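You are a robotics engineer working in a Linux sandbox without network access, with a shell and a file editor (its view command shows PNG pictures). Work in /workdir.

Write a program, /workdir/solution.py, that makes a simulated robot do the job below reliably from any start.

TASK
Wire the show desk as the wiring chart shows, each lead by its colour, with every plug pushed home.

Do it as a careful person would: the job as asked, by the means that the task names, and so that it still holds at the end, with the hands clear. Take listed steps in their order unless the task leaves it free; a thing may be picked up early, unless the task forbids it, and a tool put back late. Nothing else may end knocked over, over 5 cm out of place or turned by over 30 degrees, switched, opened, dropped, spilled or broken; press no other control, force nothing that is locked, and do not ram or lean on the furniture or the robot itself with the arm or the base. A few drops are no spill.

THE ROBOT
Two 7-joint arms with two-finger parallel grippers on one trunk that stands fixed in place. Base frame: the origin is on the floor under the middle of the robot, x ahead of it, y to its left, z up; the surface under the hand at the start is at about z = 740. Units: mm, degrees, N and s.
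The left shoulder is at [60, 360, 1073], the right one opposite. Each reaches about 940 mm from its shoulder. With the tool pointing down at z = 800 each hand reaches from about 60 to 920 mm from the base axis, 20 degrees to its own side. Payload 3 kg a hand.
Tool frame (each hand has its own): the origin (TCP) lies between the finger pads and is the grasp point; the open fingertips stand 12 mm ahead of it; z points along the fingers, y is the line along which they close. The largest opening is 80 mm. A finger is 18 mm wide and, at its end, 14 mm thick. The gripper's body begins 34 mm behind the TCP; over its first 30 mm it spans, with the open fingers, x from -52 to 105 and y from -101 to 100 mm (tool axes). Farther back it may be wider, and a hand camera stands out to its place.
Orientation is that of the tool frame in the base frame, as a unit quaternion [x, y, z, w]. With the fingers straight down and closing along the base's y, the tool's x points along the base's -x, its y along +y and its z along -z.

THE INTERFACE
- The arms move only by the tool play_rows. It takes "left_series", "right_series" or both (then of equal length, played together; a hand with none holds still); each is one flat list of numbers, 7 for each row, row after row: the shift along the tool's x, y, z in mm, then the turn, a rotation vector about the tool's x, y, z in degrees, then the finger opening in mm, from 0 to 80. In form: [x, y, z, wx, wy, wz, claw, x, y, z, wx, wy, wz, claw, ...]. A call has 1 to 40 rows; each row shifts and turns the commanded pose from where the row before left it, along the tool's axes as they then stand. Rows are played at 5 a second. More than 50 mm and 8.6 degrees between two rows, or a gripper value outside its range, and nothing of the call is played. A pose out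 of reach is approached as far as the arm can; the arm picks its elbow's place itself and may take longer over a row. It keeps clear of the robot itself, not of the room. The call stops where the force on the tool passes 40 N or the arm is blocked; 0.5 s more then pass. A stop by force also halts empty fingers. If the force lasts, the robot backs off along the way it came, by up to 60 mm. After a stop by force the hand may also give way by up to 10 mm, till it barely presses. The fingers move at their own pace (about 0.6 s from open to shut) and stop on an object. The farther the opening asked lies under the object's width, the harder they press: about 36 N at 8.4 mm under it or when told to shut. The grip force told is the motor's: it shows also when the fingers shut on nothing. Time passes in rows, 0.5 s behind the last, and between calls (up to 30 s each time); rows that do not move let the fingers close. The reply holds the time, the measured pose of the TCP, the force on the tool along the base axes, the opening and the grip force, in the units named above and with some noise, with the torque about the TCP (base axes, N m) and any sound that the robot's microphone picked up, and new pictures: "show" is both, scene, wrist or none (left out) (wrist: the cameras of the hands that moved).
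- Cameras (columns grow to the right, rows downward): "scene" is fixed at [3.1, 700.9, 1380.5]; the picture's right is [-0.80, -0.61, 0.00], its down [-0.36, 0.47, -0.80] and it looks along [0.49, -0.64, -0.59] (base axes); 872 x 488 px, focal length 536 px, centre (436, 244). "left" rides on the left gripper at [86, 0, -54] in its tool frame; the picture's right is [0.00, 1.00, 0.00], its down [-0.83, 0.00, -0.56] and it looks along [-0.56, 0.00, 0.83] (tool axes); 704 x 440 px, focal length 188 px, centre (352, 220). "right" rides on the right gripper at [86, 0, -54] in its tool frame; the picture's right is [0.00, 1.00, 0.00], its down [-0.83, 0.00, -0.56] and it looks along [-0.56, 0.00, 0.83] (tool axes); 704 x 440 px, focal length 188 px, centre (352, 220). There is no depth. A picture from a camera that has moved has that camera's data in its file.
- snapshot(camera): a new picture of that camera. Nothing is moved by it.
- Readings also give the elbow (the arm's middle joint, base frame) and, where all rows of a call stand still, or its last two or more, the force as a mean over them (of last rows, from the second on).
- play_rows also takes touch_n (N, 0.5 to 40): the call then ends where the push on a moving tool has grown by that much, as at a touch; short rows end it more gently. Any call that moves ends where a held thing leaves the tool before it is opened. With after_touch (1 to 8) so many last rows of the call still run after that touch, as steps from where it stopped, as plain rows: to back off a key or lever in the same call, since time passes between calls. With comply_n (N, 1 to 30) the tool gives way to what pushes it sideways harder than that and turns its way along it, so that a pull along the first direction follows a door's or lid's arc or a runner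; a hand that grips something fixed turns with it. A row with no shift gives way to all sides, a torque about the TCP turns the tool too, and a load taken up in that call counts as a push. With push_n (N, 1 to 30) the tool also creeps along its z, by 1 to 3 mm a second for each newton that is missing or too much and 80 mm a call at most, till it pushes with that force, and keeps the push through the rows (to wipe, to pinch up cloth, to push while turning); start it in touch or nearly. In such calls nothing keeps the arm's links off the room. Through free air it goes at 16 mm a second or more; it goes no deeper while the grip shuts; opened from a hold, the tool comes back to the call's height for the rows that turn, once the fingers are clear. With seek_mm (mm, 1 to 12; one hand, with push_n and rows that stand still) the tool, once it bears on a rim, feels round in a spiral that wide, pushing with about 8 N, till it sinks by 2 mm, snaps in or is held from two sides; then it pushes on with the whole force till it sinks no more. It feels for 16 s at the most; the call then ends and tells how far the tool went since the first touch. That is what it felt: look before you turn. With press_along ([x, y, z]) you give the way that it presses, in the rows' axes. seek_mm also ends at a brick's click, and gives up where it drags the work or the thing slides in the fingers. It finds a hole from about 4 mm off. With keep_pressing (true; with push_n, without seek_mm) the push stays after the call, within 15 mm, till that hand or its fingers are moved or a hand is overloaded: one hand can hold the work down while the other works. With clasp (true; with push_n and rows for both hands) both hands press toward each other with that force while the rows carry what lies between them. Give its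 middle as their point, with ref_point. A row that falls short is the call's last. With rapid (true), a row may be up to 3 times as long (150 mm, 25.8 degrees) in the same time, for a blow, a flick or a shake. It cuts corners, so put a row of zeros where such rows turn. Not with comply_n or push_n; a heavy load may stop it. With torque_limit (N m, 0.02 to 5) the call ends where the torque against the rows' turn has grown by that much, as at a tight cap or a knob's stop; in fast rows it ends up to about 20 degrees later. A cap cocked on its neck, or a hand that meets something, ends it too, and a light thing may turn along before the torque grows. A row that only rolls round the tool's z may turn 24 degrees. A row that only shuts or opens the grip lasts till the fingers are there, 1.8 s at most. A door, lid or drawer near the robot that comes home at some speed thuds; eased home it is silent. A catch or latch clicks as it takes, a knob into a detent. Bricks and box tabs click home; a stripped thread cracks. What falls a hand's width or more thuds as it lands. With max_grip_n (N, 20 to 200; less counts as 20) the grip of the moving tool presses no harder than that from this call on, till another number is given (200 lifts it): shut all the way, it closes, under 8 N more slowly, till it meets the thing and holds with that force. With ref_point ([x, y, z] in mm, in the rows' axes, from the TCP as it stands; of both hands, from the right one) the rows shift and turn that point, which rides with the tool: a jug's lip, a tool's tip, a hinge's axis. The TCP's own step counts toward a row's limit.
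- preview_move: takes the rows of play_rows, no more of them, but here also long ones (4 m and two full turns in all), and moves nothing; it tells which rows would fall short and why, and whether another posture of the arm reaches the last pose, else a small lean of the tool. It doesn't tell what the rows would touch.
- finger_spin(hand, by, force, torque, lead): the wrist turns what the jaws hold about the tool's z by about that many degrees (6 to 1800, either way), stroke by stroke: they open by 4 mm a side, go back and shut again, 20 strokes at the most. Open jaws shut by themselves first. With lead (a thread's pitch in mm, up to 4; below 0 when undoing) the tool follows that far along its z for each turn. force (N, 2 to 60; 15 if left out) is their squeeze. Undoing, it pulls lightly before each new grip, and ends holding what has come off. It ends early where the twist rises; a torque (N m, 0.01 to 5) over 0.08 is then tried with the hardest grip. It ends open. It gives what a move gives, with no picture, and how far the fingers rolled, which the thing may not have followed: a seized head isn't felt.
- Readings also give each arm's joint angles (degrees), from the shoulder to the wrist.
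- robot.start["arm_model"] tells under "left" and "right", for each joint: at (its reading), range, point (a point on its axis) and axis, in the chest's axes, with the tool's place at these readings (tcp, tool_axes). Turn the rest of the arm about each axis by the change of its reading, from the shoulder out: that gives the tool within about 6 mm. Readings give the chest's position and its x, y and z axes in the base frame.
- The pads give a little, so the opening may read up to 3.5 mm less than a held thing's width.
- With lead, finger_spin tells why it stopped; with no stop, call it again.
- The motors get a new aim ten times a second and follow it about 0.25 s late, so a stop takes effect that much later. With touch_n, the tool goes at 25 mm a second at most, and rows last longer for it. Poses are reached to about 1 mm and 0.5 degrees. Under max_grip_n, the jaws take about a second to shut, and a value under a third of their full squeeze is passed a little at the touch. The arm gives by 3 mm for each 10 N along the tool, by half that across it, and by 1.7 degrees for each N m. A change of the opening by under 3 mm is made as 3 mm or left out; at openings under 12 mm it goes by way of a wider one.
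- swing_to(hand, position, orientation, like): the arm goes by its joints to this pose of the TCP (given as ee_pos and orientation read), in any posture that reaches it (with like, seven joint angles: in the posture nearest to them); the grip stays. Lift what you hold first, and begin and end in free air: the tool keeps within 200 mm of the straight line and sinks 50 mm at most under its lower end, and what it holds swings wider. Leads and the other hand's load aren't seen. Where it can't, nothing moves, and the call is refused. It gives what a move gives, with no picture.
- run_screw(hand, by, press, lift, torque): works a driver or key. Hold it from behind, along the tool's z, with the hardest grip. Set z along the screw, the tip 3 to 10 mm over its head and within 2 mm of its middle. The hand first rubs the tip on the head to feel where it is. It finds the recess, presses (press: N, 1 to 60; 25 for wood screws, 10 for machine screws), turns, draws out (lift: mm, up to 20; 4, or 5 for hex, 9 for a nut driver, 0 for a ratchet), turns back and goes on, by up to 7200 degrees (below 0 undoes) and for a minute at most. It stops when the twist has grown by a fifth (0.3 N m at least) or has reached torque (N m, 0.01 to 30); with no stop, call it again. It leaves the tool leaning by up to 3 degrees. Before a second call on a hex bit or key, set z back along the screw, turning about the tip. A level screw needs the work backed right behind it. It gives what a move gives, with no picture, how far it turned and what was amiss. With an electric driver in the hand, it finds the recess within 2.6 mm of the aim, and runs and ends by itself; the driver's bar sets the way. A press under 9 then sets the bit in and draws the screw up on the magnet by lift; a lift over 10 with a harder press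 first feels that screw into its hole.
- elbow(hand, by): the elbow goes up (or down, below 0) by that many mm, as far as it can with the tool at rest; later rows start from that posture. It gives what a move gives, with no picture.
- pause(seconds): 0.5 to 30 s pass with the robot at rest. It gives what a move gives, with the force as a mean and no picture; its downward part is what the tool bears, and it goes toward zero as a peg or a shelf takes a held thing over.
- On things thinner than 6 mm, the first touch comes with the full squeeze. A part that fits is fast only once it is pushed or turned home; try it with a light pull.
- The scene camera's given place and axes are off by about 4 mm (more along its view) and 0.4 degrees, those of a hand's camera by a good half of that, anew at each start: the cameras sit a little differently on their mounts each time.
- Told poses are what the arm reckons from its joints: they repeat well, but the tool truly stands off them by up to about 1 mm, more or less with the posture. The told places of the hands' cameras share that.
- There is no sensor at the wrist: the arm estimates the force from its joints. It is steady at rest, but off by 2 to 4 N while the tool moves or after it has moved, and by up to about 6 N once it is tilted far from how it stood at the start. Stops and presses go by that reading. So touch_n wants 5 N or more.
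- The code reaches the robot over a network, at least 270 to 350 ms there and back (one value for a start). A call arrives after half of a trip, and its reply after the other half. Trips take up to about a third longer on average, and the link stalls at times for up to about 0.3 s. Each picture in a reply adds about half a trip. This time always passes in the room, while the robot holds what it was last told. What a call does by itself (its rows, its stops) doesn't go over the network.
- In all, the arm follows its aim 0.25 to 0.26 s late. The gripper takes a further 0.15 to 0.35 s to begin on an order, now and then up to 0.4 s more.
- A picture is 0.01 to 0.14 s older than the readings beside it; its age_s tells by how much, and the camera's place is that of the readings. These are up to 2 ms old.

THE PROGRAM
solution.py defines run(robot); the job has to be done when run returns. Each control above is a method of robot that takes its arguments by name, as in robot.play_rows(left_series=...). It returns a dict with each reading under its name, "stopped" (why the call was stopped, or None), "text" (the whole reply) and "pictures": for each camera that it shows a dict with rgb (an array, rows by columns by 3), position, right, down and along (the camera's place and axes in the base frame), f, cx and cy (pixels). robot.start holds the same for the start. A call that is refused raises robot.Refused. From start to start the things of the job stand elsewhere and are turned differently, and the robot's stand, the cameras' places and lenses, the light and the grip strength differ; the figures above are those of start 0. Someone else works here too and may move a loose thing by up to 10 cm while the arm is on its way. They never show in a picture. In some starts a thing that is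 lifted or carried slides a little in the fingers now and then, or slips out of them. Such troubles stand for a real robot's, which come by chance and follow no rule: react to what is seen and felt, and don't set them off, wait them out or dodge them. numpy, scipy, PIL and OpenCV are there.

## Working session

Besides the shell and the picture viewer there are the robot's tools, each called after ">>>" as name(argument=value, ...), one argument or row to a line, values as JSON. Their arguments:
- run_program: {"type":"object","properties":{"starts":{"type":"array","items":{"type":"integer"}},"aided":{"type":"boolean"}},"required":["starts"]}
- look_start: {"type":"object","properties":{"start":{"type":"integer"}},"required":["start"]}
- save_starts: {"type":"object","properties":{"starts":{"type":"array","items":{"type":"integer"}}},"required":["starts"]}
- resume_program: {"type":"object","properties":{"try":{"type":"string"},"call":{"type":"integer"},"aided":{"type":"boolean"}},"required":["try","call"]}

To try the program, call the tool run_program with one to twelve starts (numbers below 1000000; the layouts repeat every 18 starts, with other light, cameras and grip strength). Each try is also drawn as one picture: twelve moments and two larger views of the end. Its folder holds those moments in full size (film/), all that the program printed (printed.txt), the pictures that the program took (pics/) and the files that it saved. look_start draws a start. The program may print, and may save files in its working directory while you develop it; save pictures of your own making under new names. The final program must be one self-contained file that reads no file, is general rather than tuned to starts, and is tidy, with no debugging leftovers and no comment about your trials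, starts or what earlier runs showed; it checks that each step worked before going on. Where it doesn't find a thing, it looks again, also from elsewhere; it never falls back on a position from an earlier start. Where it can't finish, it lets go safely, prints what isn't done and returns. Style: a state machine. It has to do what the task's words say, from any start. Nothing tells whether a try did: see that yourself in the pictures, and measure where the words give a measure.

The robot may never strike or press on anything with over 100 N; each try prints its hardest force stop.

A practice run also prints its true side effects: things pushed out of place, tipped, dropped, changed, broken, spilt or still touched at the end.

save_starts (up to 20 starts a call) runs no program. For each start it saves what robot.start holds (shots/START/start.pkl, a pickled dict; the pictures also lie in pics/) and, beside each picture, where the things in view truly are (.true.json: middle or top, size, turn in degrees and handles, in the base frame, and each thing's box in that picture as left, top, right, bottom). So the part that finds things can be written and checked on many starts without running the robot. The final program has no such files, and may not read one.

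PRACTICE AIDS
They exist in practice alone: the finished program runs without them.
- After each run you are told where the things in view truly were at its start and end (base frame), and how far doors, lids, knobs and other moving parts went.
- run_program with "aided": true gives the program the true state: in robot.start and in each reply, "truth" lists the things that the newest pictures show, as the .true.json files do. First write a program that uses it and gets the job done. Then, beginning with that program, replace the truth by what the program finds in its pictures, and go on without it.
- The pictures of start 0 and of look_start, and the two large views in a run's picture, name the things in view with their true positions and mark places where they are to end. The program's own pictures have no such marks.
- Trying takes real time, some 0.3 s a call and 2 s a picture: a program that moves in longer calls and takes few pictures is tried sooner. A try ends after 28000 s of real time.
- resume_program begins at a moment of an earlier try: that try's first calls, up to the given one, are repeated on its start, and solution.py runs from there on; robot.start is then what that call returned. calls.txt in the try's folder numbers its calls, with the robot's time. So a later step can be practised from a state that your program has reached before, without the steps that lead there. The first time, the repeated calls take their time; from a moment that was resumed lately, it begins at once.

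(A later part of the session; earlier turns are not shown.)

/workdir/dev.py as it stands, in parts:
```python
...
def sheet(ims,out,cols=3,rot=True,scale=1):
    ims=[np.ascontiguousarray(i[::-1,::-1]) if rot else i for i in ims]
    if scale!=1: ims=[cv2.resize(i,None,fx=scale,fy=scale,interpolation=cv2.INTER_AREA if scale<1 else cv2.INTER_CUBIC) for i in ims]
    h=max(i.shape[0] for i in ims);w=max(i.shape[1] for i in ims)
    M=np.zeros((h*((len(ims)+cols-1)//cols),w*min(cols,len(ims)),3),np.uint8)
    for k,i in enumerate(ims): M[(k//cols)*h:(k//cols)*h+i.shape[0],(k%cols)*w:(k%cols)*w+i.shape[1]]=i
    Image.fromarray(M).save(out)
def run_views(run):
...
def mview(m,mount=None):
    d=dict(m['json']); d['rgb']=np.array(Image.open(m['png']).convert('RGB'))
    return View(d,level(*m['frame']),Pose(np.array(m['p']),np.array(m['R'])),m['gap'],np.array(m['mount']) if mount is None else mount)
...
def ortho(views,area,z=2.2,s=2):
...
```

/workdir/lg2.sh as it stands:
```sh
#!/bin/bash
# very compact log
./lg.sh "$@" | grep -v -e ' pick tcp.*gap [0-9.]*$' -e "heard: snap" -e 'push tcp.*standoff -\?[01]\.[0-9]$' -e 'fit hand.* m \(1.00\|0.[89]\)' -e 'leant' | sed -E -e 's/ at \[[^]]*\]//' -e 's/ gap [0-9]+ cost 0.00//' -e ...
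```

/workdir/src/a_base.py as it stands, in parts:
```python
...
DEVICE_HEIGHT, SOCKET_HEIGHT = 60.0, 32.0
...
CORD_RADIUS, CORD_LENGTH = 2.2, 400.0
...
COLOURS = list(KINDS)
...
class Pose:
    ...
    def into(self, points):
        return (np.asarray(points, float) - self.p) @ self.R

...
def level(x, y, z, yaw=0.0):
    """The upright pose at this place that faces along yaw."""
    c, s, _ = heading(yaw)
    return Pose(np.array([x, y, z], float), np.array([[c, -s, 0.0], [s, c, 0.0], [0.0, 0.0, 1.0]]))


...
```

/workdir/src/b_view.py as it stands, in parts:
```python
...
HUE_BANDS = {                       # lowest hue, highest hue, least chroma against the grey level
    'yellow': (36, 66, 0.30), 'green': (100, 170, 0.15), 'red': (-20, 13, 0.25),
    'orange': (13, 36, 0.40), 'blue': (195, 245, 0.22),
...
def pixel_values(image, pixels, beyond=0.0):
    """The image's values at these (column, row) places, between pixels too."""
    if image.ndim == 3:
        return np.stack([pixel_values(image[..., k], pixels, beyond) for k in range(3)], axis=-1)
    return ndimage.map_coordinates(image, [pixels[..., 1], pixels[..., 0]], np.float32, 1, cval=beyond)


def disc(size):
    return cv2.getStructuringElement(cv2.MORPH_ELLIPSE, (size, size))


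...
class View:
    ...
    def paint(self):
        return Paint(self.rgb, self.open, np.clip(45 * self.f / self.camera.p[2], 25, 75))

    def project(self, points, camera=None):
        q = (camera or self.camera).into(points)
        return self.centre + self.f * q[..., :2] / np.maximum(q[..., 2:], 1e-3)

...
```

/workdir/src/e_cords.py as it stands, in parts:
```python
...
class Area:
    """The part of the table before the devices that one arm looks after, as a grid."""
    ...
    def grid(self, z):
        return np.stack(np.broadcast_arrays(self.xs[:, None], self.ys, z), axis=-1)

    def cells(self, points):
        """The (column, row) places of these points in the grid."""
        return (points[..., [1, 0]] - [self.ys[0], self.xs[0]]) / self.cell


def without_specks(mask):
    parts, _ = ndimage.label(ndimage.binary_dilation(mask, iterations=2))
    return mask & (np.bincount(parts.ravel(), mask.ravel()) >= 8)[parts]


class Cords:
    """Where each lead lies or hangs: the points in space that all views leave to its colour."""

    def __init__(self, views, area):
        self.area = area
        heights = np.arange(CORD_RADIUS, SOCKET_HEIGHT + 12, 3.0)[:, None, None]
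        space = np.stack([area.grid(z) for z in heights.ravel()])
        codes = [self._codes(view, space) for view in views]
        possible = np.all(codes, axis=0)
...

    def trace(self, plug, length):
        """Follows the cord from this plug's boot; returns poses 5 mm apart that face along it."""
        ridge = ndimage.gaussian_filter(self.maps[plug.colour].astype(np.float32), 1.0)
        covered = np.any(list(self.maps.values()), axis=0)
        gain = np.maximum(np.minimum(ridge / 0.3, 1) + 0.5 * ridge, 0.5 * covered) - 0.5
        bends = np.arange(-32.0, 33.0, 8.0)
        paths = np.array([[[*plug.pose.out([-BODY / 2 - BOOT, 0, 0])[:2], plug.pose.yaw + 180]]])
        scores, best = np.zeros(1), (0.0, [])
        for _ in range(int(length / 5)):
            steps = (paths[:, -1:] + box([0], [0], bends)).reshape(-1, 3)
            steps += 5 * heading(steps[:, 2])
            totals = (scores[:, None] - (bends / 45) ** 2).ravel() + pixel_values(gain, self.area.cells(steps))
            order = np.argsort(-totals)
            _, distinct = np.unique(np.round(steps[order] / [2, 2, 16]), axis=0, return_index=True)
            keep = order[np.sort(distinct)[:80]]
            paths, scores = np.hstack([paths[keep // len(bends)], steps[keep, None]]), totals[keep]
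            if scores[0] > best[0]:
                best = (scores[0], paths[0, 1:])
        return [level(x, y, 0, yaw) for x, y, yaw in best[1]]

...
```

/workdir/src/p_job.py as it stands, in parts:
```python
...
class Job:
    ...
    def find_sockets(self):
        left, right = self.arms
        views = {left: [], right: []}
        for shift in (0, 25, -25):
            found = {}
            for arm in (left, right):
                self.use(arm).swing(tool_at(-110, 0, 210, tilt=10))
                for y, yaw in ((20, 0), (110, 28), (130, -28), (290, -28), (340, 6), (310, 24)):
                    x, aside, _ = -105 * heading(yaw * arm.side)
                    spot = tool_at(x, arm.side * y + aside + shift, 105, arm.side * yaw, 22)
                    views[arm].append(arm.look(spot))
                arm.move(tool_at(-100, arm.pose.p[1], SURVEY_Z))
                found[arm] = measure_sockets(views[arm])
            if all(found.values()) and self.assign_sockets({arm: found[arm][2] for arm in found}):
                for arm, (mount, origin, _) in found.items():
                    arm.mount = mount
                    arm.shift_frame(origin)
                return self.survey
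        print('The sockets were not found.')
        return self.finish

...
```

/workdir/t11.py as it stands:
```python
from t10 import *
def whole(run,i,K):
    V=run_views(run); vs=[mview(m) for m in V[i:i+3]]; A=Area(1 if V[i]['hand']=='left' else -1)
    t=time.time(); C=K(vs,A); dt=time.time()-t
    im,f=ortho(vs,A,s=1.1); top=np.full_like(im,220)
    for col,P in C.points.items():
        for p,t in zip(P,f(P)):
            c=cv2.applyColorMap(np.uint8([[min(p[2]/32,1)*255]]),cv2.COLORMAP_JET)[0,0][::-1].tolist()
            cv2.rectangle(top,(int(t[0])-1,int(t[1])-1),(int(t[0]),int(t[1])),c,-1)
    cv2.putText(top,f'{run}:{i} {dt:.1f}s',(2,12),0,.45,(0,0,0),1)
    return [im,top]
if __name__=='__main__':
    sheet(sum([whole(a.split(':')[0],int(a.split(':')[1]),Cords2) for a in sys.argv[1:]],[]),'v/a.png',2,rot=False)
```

View /workdir/v/a.png

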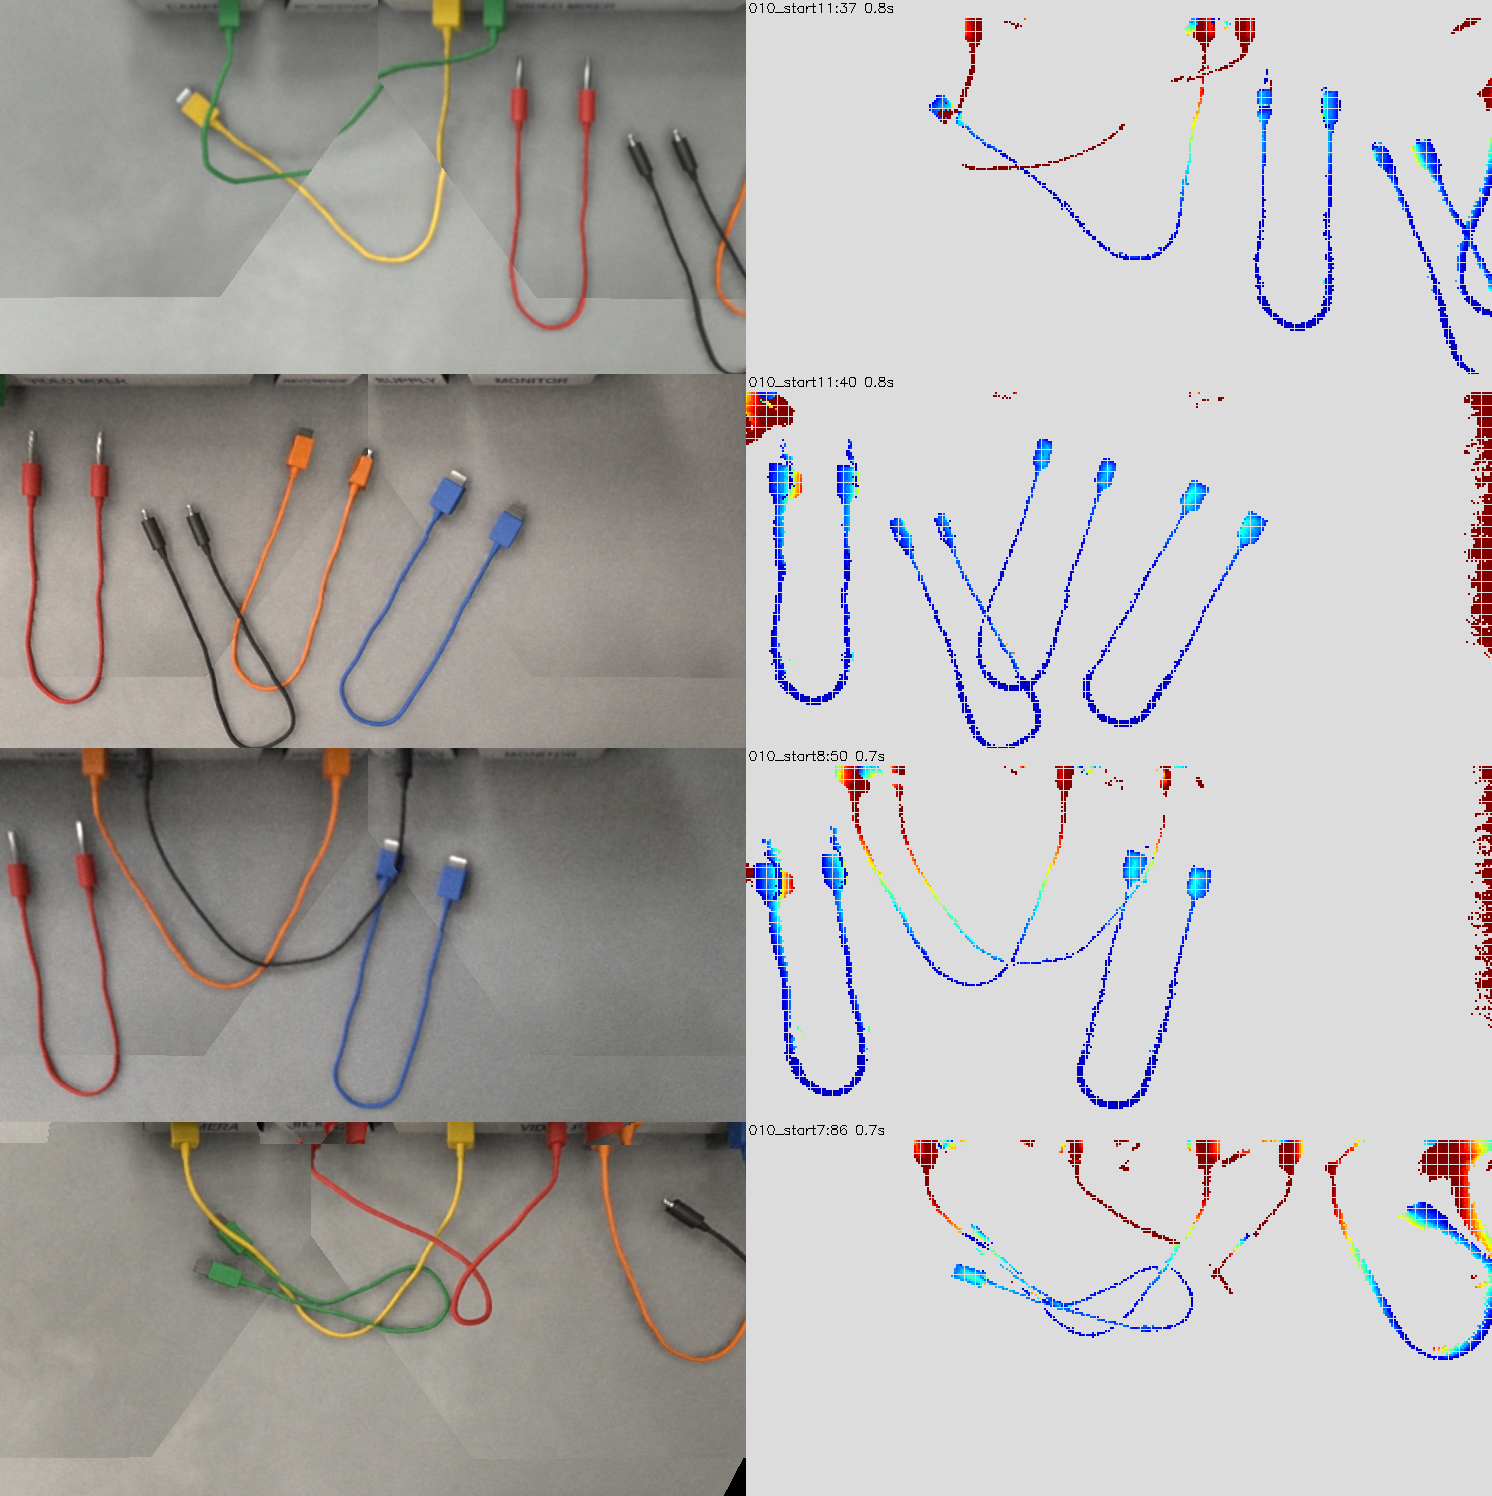

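```bash
cd /workdir && python3 - <<'E'
import re
p='src/e_cords.py'; s=open(p).read()
a=s.index('class Cords:'); b=s.index('    def trace(self')
s=s[:a]+'''def lead_pixels(view, colour):
    """The pixels of this colour; for black, thin dark lines too."""
    mask = view.paint.masks[colour]
    if colour == 'black':
        light = view.paint.rgb.max(axis=2)
        mask = mask | view.open & (light < 0.62 * cv2.morphologyEx(light, cv2.MORPH_CLOSE, disc(9)))
    return mask


def colour_codes(view, points):
    """One bit for each colour that the view shows at a point, and the top bit where it can't see."""
    image = np.where(view.open, 0, 128).astype(np.uint8)
    for bit, colour in enumerate(COLOURS):
        image |= cv2.dilate(lead_pixels(view, colour).astype(np.uint8), disc(3)) << bit
    pixels = view.project(points)
    return ndimage.map_coordinates(image, [pixels[..., 1], pixels[..., 0]], order=0, cval=128)


def best_depths(views, colour, points):
    """Those of the points at which the views agree best on this colour, along each line of sight."""
    pixels, shown = [view.project(points) for view in views], []
    for view, at in zip(views, pixels):
        soft = cv2.GaussianBlur(lead_pixels(view, colour).astype(np.float32), (0, 0), 1.3)
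        shown.append(pixel_values(soft / np.maximum(cv2.dilate(soft, disc(7)), 0.3), at))
    score = np.maximum(shown, 0.3).mean(axis=0) - 0.015 * np.sqrt(points[:, 2])
    keep = score > np.where(points[:, 0] < -240, 0.3, 0.5)
    for view, at, seen in zip(views, pixels, shown):
        best = np.zeros(view.grey.shape, np.float32)
        index = tuple(np.clip(np.round(at[:, ::-1]).astype(int), 0, np.array(best.shape) - 1).T)
        np.maximum.at(best, index, score)
        keep &= (seen < 0.5) | (score > cv2.dilate(best, disc(3))[index] - 0.06)
    return points[keep]


class Cords:
    """Where each lead lies or hangs, as a map of its colour's cells and their heights."""

    def __init__(self, views, area):
        self.area = area
        space = np.stack([area.grid(z) for z in np.arange(CORD_RADIUS, 90.0, 2.5)])
        codes = [colour_codes(view, space) for view in views]
        possible = np.all(codes, axis=0)
        space, codes = space[possible], [code[possible] for code in codes]
        needed = np.where((space[:, 2] == CORD_RADIUS) & (space[:, 0] < -240), 1, 2)
        self.points, self.maps = {}, {}
        for bit, colour in enumerate(COLOURS):
            points = best_depths(views, colour, space[sum(code >> bit & 1 for code in codes) >= needed])
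            count, total = (area.tally(points, values) for values in (1.0, points[:, 2]))
            height = total / np.maximum(count, 1)
            self.maps[colour] = without_specks(count > 0)
            self.points[colour] = area.grid(np.where(height < 4.5, CORD_RADIUS, height))[self.maps[colour]]

'''+s[b:]
s=s.replace('''        return (points[..., [1, 0]] - [self.ys[0], self.xs[0]]) / self.cell
''','''        return (points[..., [1, 0]] - [self.ys[0], self.xs[0]]) / self.cell

    def tally(self, points, values):
        """For each cell, the sum of the values of the points in it and next to it."""
        sums = np.zeros((len(self.xs), len(self.ys)))
        np.add.at(sums, tuple(np.round(self.cells(points)).astype(int).T[::-1]), values)
        return ndimage.convolve(sums, disc(3), mode='constant')
''')
s=s.replace('''    parts, _ = ndimage.label(ndimage.binary_dilation(mask, iterations=2))
    return mask & (np.bincount(parts.ravel(), mask.ravel()) >= 8)[parts]''','''    parts, _ = ndimage.label(ndimage.binary_dilation(mask))
    return mask & (np.bincount(parts.ravel(), mask.ravel()) >= 18)[parts]''')
open(p,'w').write(s)
p='src/b_view.py'; s=open(p).read(); s=s.replace("'green': (100, 170, 0.15)","'green': (75, 170, 0.15)"); open(p,'w').write(s)
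E
sed -i 's/from t10 import/from t9 import/; s/,Cords2)/,Cords)/' t11.py; python3 t11.py 010_start11:37 010_start13:93 010_start16:49 010_start7:86
cat > t_elb.py <<'E'
from dev import *
import re,collections
rows=[]
for run in sorted(glob.glob(f'runs/{sys.argv[1]}_*')):
    fr=[json.loads(l) for l in open(run+'/views.jsonl')]; F=level(*fr[-1]['frame'])
    for l in open(run+'/joints.txt'):
        m=re.match(r'([0-9.]+) (.) (\S*) \[(.*?)\] t(\S+) y(\S+) q \[(.*?)\] e \[(.*?)\]',l)
        if not m or m.group(2)!='r': continue
        e=F.into(np.array(m.group(8).split(),float)); p=F.into(np.array(m.group(4).split(),float))
        rows.append((round(e[1]),run[9:],m.group(1),m.group(3),p.round(),m.group(5),m.group(6),e.round()))
rows.sort(key=lambda r:r[0]); seen=collections.Counter()
for r in rows:
    k=(r[3],) if r[3]!='find_sockets' else (r[3],round(r[4][1]/20),round(float(r[6])/10)); seen[k]+=1
    if seen[k]<=2 and r[0]<-380: print(*r)
E
python3 t_elb.py 010
```

```text
-483 start9 60.0 find_sockets [ -93. -328.  105.] 22 28 [-411. -483.  601.]
-478 start10 56.9 find_sockets [ -91. -340.  105.] 22 28 [-454. -478.  581.]
-475 start10 55.7 find_sockets [ -90. -329.  101.] 21 28 [-449. -475.  578.]
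-461 start16 57.5 find_sockets [ -93. -339.  105.] 22 28 [-470. -461.  575.]
-413 start9 339.8 choose [-120. -371.  300.] -0 -0 [-568. -413.  659.]
-411 start9 88.2 choose [-120. -371.  300.] -0 0 [-569. -411.  659.]
-410 start9 2.6 find_chart [-121. -370.  300.] -0 0 [-570. -410.  659.]
-399 start9 281.3 survey [ -45. -360.  160.] -18 0 [-393. -399.  597.]
-399 start9 282.6 survey [ -45. -360.  160.] -18 0 [-393. -399.  597.]
-391 start9 54.3 find_sockets [ -94. -179.  105.] 22 28 [-391. -391.  595.]
-391 start9 55.5 find_sockets [ -94. -179.  105.] 22 28 [-391. -391.  595.]
-388 start9 0.0  [ -97. -209.  343.] -0 0 [-528. -388.  654.]
```

View /workdir/v/a.png

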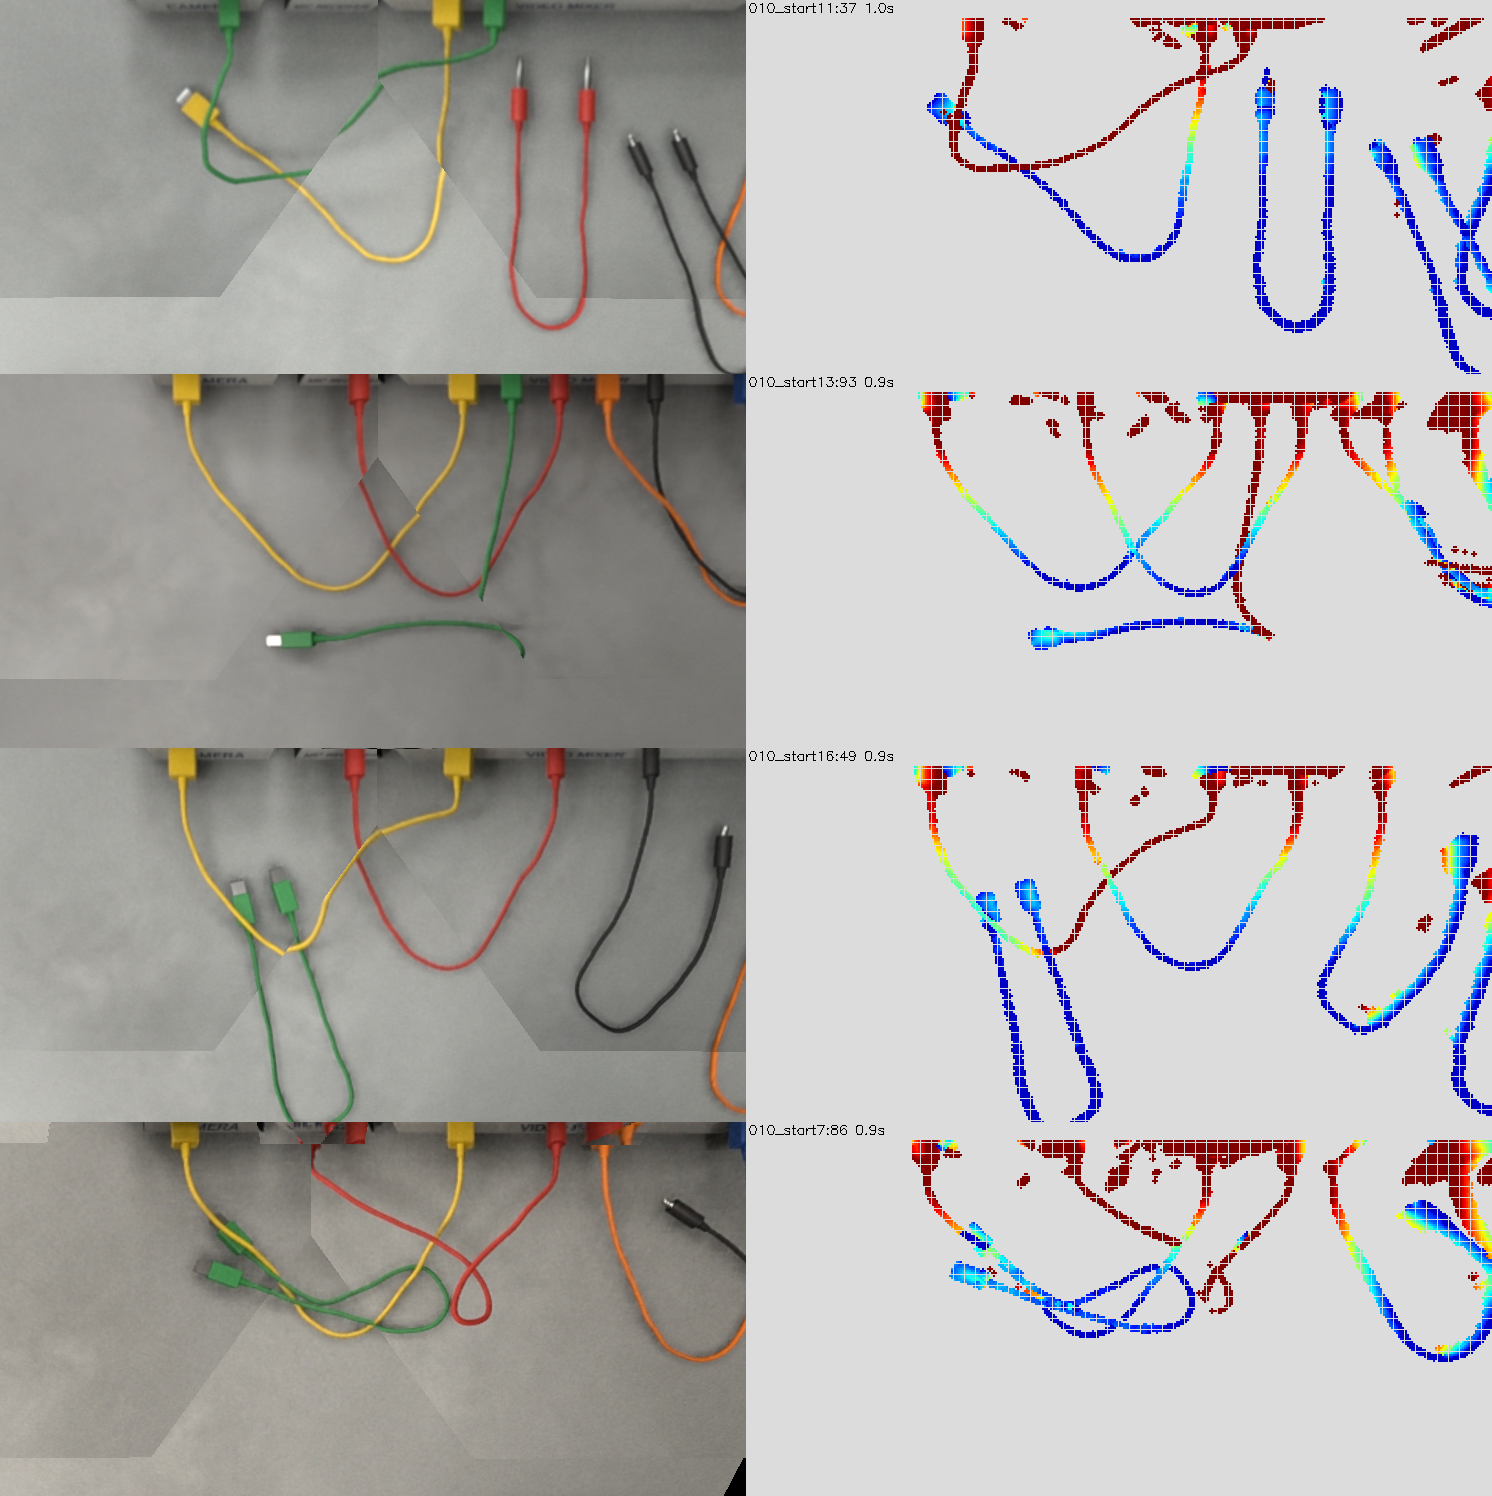

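```bash
cd /workdir && python3 - <<'E'
p='src/e_cords.py'; s=open(p).read()
s=s.replace("""np.arange(CORD_RADIUS, 90.0, 2.5)])
""","""np.arange(CORD_RADIUS, 90.0, 2.5)])
        space = space[space[..., 2] < SOCKET_HEIGHT + 6 - 0.55 * space[..., 0]]
""")
open(p,'w').write(s)
p='src/p_job.py'; s=open(p).read()
s=s.replace("(290, -28)","(245, -12)")
open(p,'w').write(s)
E
./lg2.sh 010_start13 85 720; echo; ./lg2.sh 010_start7 85 760
```

```text
99.2 v18 Ym(-109,181,6.9,-13) Yd(-91,239,7.0,-19) Gm(-117,323,7.3,34) Gd(-155,368,7.2,33) Rm(-99,51,7.8,-8) Rd(-90,111,8.0,-8)
99.2 > Yd try1 yaw -19 | Bm:0.3
148.2 v23 Ym(-104,180,7.2,-49) Gm(-138,346,9.0,-7) Gd(-156,378,7.8,15,0.89) Rm(-99,52,7.8,-8) Rd(-90,111,7.9,-8)
148.2 > Ym try1 yaw -49 | Gm:0.5 Gd:X Bm:0.3
189.5 v28 Gm(-140,344,9.1,8) Gd(-156,377,8.3,15) Rm(-99,51,7.7,-8) Rd(-90,111,7.8,-8)
189.5 > Rd try1 yaw 22 gap 37 cost 0.60 | Gm:0.7 Gd:X Rd:0.6 Bm:0.3
218.6 push tcp [ -9. 247.8 37.7] yaw -0.0 tilt 2.3 gap 13.9 standoff -12.1
234.0 v33 Gm(-140,344,9.3,7) Gd(-156,377,8.5,16) Rm(-96,55,7.8,-45)
234.0 > Rm try1 yaw -45 | Gm:0.7 Gd:X Bm:0.3
263.4 push tcp [-8.8 51.9 37.9] yaw 0.0 tilt 3.3 gap 13.9 standoff -6.9
278.9 v38 Gm(-140,344,9.0,8) Gd(-156,377,8.2,15)
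278.9 > Gm try1 yaw 8 gap 22 cost 0.68 | Gm:0.7 Gd:X Bm:0.3
303.7 v42 Gm(-141,344,8.9,8) Gd(-156,377,8.2,15)
303.7 > Gm try2 yaw 8 tilt -25 gap 12 cost 0.52 TUG to [-267.5 466.7 22.9] | Gm:X Gd:X Bm:0.3 -> tug
322.5 tug tcp [-267.9 467. 18.3] yaw -49.7 tilt -24.9 gap 2.9
338.6 v45 Gm(-239,434,8.5,-48,0.75) Gd(-219,457,7.6,-19)
354.4 v48 Om(-88,-137,6.3,22) Od(-66,-193,6.3,22) Km(-68,-19,7.0,-30,0.69) Kd(-85,-76,4.0,-31,0.63) Bm(-157,-253,6.7,-24) Bd(-183,-304,5.9,-26,0.89)
354.4 > Kd try1 yaw -31 | Gm:X Gd:X Bm:0.3
383.0 push tcp [ -9.9 -267.4 40.8] yaw 0.1 tilt 6.0 gap 11.8 standoff -6.4
398.7 v53 Om(-88,-137,6.1,22) Od(-65,-193,6.2,22) Km(-67,-25,7.1,44) Bm(-157,-253,7.4,-24) Bd(-183,-304,5.5,-26,0.89)
398.7 > Km try1 yaw 26 gap 29 cost 0.30 | Gm:X Gd:X Km:0.3 Bm:0.6
 fit hand [ 0. 0.3 -0.7] [0. 2.4 0.1] m 0.74 v 57
426.1 push tcp [ -9.9 -23.9 38.7] yaw -0.3 tilt 7.0 gap 12.0 standoff -6.9
441.2 v58 Om(-88,-137,6.3,22) Od(-66,-193,6.3,22) Bm(-157,-253,6.8,-24) Bd(-183,-304,6.1,-26)
441.2 > Om try1 yaw 22 | Gm:X Gd:X Bm:0.3
 ! 454.8 [ -96.3 -139.8 57.6] F [-0.9, 1.3, 0.1] gap 0.0 [': the held thing left the tool; ']
454.8 lift
470.7 v62 Om(-87,-139,6.1,18) Od(-65,-193,6.2,22) Bm(-157,-253,6.8,-24) Bd(-183,-304,6.0,-26)
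470.7 > Om try2 yaw 18 | Gm:X Gd:X Bm:0.3
513.3 v67 Od(-42,-205,6.5,5) Bm(-145,-219,7.2,-51) Bd(-183,-304,5.9,-26)
513.3 > Od try1 yaw 5 | Gm:X Gd:X Bm:0.3
554.1 v72 Bm(-99,-191,7.6,-30) Bd(-182,-304,6.0,-39)
554.1 > Bm try1 yaw -30 gap 26 cost 0.68 | Gm:X Gd:X Bm:0.7
594.7 v77 Bd(-180,-304,6.7,-62,0.89)
594.7 > Bd try1 yaw -62 | Gm:X Gd:X
637.2 v82
650.8 v85 Gm(-239,434,8.9,-48,0.75) Gd(-219,457,7.9,-19)
650.8 > Gm try3 yaw -56 tilt -25 gap 12 cost 3.01 TUG to [-267.1 357.5 22.9] | Gm:X Gd:X -> tug
 ! 661.2 [-267.6 467.5 18.3] F [-1.1, -0.5, 3.4] gap 12.0 [": TOUCH
668.8 tug tcp [-266.9 357.5 17.6] yaw 58.3 tilt -24.9 gap 2.6
683.6 v88 Gm(-231,383,7.1,19) Gd(-257,440,7.3,50)
683.6 > Gm try4 yaw 19 tilt -0 gap 25 cost 0.15 | Gm:0.1 Gd:X

99.3 v19 Ym(-134,169,7.1,-18) Yd(-111,221,6.9,-13) Gm(-109,320,7.6,20) Gd(-133,375,7.5,23) Rm(-138,96,8.2,-15) Rd(-141,142,9.1,26)
99.3 > Yd try1 yaw -13 | Ym:X Rd:0.3
148.4 v24 Ym(-132,178,7.5,-52) Gm(-43,352,9.0,-30) Gd(-65,426,8.4,4) Rm(-138,96,8.6,-15) Rd(-141,142,9.5,25)
148.4 > Ym try1 yaw -52 | Gm:X Gd:0.6
190.5 v29 Gm(-26,358,8.0,2) Gd(-60,416,7.8,22) Rm(-138,96,8.5,-15) Rd(-141,142,9.4,25)
190.5 > Rd try1 yaw 25 | Gm:X Gd:X
217.9 push tcp [-11.2 258. 37.5] yaw -0.2 tilt 0.7 gap 14.1 standoff -5.1
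230.9 v34 Gm(-26,358,7.6,2) Gd(-60,416,7.2,23) Rm(-133,135,8.7,-88)
230.9 > Rm try1 yaw -88 | Gm:X Gd:X
260.7 push tcp [-11.1 62.2 38. ] yaw -0.1 tilt 4.7 gap 14.1 standoff -5.7
276.4 v39 Gm(-26,358,7.5,2,0.89) Gd(-60,416,7.3,23)
289.9 v42 Om(-79,-147,6.2,-18) Od(-97,-204,6.1,-18) Km(-47,-7,6.7,-16) Kd(-63,-66,6.6,-15) Bm(-89,-265,6.5,-27) Bd(-116,-318,5.9,-28)
289.9 > Om try1 yaw -18 | Gm:X Gd:X
333.1 v47 Od(-95,-201,6.8,-45) Km(-47,-8,6.9,-16) Kd(-63,-66,6.8,-15) Bm(-89,-265,6.8,-27) Bd(-117,-318,6.3,-27)
333.1 > Od try1 yaw -45 | Gm:X Gd:X Km:X
374.2 v52 Km(-47,-8,7.4,-15,0.85) Kd(-63,-66,7.1,-15) Bm(-89,-265,6.9,-28) Bd(-116,-318,6.4,-27)
374.2 > Bm try1 yaw -28 | Gm:X Gd:X Km:X
413.1 v57 Km(-47,-8,7.1,-16) Kd(-62,-66,7.0,-16) Bd(-115,-317,6.3,-50)
413.1 > Bd try1 yaw -50 | Gm:X Gd:X Km:X Kd:0.6
453.9 v62 Km(-47,-7,5.3,-16,0.77) Kd(-63,-66,7.5,-15)
453.9 > Kd try1 yaw -15 gap 18 cost 0.58 | Gm:X Gd:X Km:X Kd:0.6
479.6 push tcp [ -9.5 -256.7 46. ] yaw 0.1 tilt 2.7 gap 11.1 standoff -10.1
494.3 v67 Km(-28,-9,6.7,-129,0.71)
494.3 > Km try1 yaw -56 gap 12 cost 2.44 TUG to [-162.8 -275.4 21.3] | Gm:X Gd:X Km:X -> tug
510.4 tug tcp [-162.9 -275.6 17.1] yaw -37.2 tilt 8.1 gap 2.7
525.9 v70 Km(-75,-60,7.3,56)
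540.1 v73 Gm(-26,358,7.9,-0) Gd(-60,416,7.3,23)
540.1 > Gm try1 yaw -0 gap 12 cost 1.07 TUG to [-133.8 311.6 21.3] | Gm:X Gd:X Km:X -> tug
557.2 tug tcp [-133.1 311.7 16.6] yaw 32.8 tilt 8.1 gap 2.7
571.0 v76 Gm(-93,343,8.1,19) Gd(-103,379,7.6,49)
571.0 > Gd try1 yaw 49 gap 22 cost 0.38 | Gm:X Gd:0.4 Km:X
 ! 580.1 [-104.5 376.5 26.8] F [-1.1, 1.5, -3.1] gap 21.6 [": TOUCH
592.1 v80 Gm(-92,346,7.9,22) Gd(-106,380,7.9,51)
592.1 > Gd try2 yaw -65 gap 12 cost 2.19 TUG to [-160.2 152.3 21.3] | Gm:X Gd:0.5 Km:X -> tug
607.8 tug tcp [-160. 152.4 16.2] yaw -46.0 tilt 8.0 gap 3.0
 ! short 613.5 [-44.5 75.9 156.3] [7. 1.]
 ! short 615.2 [-45.5 64.4 163.3] [6.5 1. ]
621.5 v83 Gm? Gd(-129,356,8.5,71) -> survey
632.1 v86 Gm(-155,278,4.7,70,0.67) Gd(-129,356,8.7,70)
632.1 > Gm try2 yaw 70 gap 25 cost 0.30 | Gm:0.3 Gd:0.3 Km:X
638.5 pick tcp [-155.3 275.1 63.3] yaw 69.6 tilt 7.8 gap 25.2 -> survey
652.1 v90 Gm? Gd(-129,356,8.5,71) -> survey
662.7 v93 Gm? Gd(-129,356,8.4,70) -> survey
673.5 v96 Gm(-134,344,7.0,67,0.00) Gd(-129,357,7.8,71)
673.5 > Gm try3 yaw 75 tilt -10 gap 12 cost 2.58 TUG to [-259.3 286.5 21.6] | Gm:X Gd:X Km:X -> tug
 ! 683.5 [-150.5 302.9 20. ] F [0.1, 1.3, 3.9] gap 12.3 [": TOUCH
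683.5 tug tcp [-150.5 302.9 20. ] yaw 74.7 tilt -9.8 gap 12.3
696.4 v99 Gm? Gd(-129,357,8.7,70) -> survey
706.9 v102 Gm(-156,278,4.3,69,0.66) Gd(-129,357,8.5,70)
706.9 > Gm try4 yaw 69 gap 25 cost 0.30 | Gm:0.3 Gd:0.3 Km:X
733.0 v106 Gm(-146,304,8.2,63,0.63) Gd(-129,357,8.4,71)
733.0 > Gd try3 yaw 71 gap 25 cost 0.30 | Gm:0.1 Gd:0.3 Km:X
 ! 742.4 [-129.7 354.5 28.3] F [-0.1, 1.5, 0.9] gap 24.9 [": TOUCH
756.0 v110 Gm(-147,304,8.3,62,0.64) Gd(-129,357,8.6,70)
756.0 > Gm try5 yaw 2 gap 12 cost 1.18 TUG to [-222.5 135.3 21.3] | Gm:0.3 Gd:0.3 Km:X -> tug
```

```bash
cd /workdir && cat > t12.py <<'E'
from dev import *
ims=[]
for a in sys.argv[2:]:
    run,idx=a.split(':'); V=run_views(run)
    for i in map(int,idx.split(',')):
        vs=[mview(m) for m in V[i:i+3]]; A=Area(1 if V[i]['hand']=='left' else -1)
        im,f=ortho(vs,A,z=4,s=float(sys.argv[1])); w=im.shape[1]; im=np.ascontiguousarray(im[:,int(w*.08):int(w*.86)] if V[i]['hand']=='left' else im[:,int(w*.1):int(w*.88)])
        cv2.putText(im,f'{run}:{i}',(2,im.shape[0]-5),0,.45,(255,0,255),1); ims.append(im)
sheet(ims,'v/a.png',max(1,int(1600//ims[0].shape[1])),rot=False)
E
python3 t12.py 1.0 010_start7:19,24,29,39,76,80,86,106,110 010_start13:18,23,28,45,88,93
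```

```text
(no output)
```

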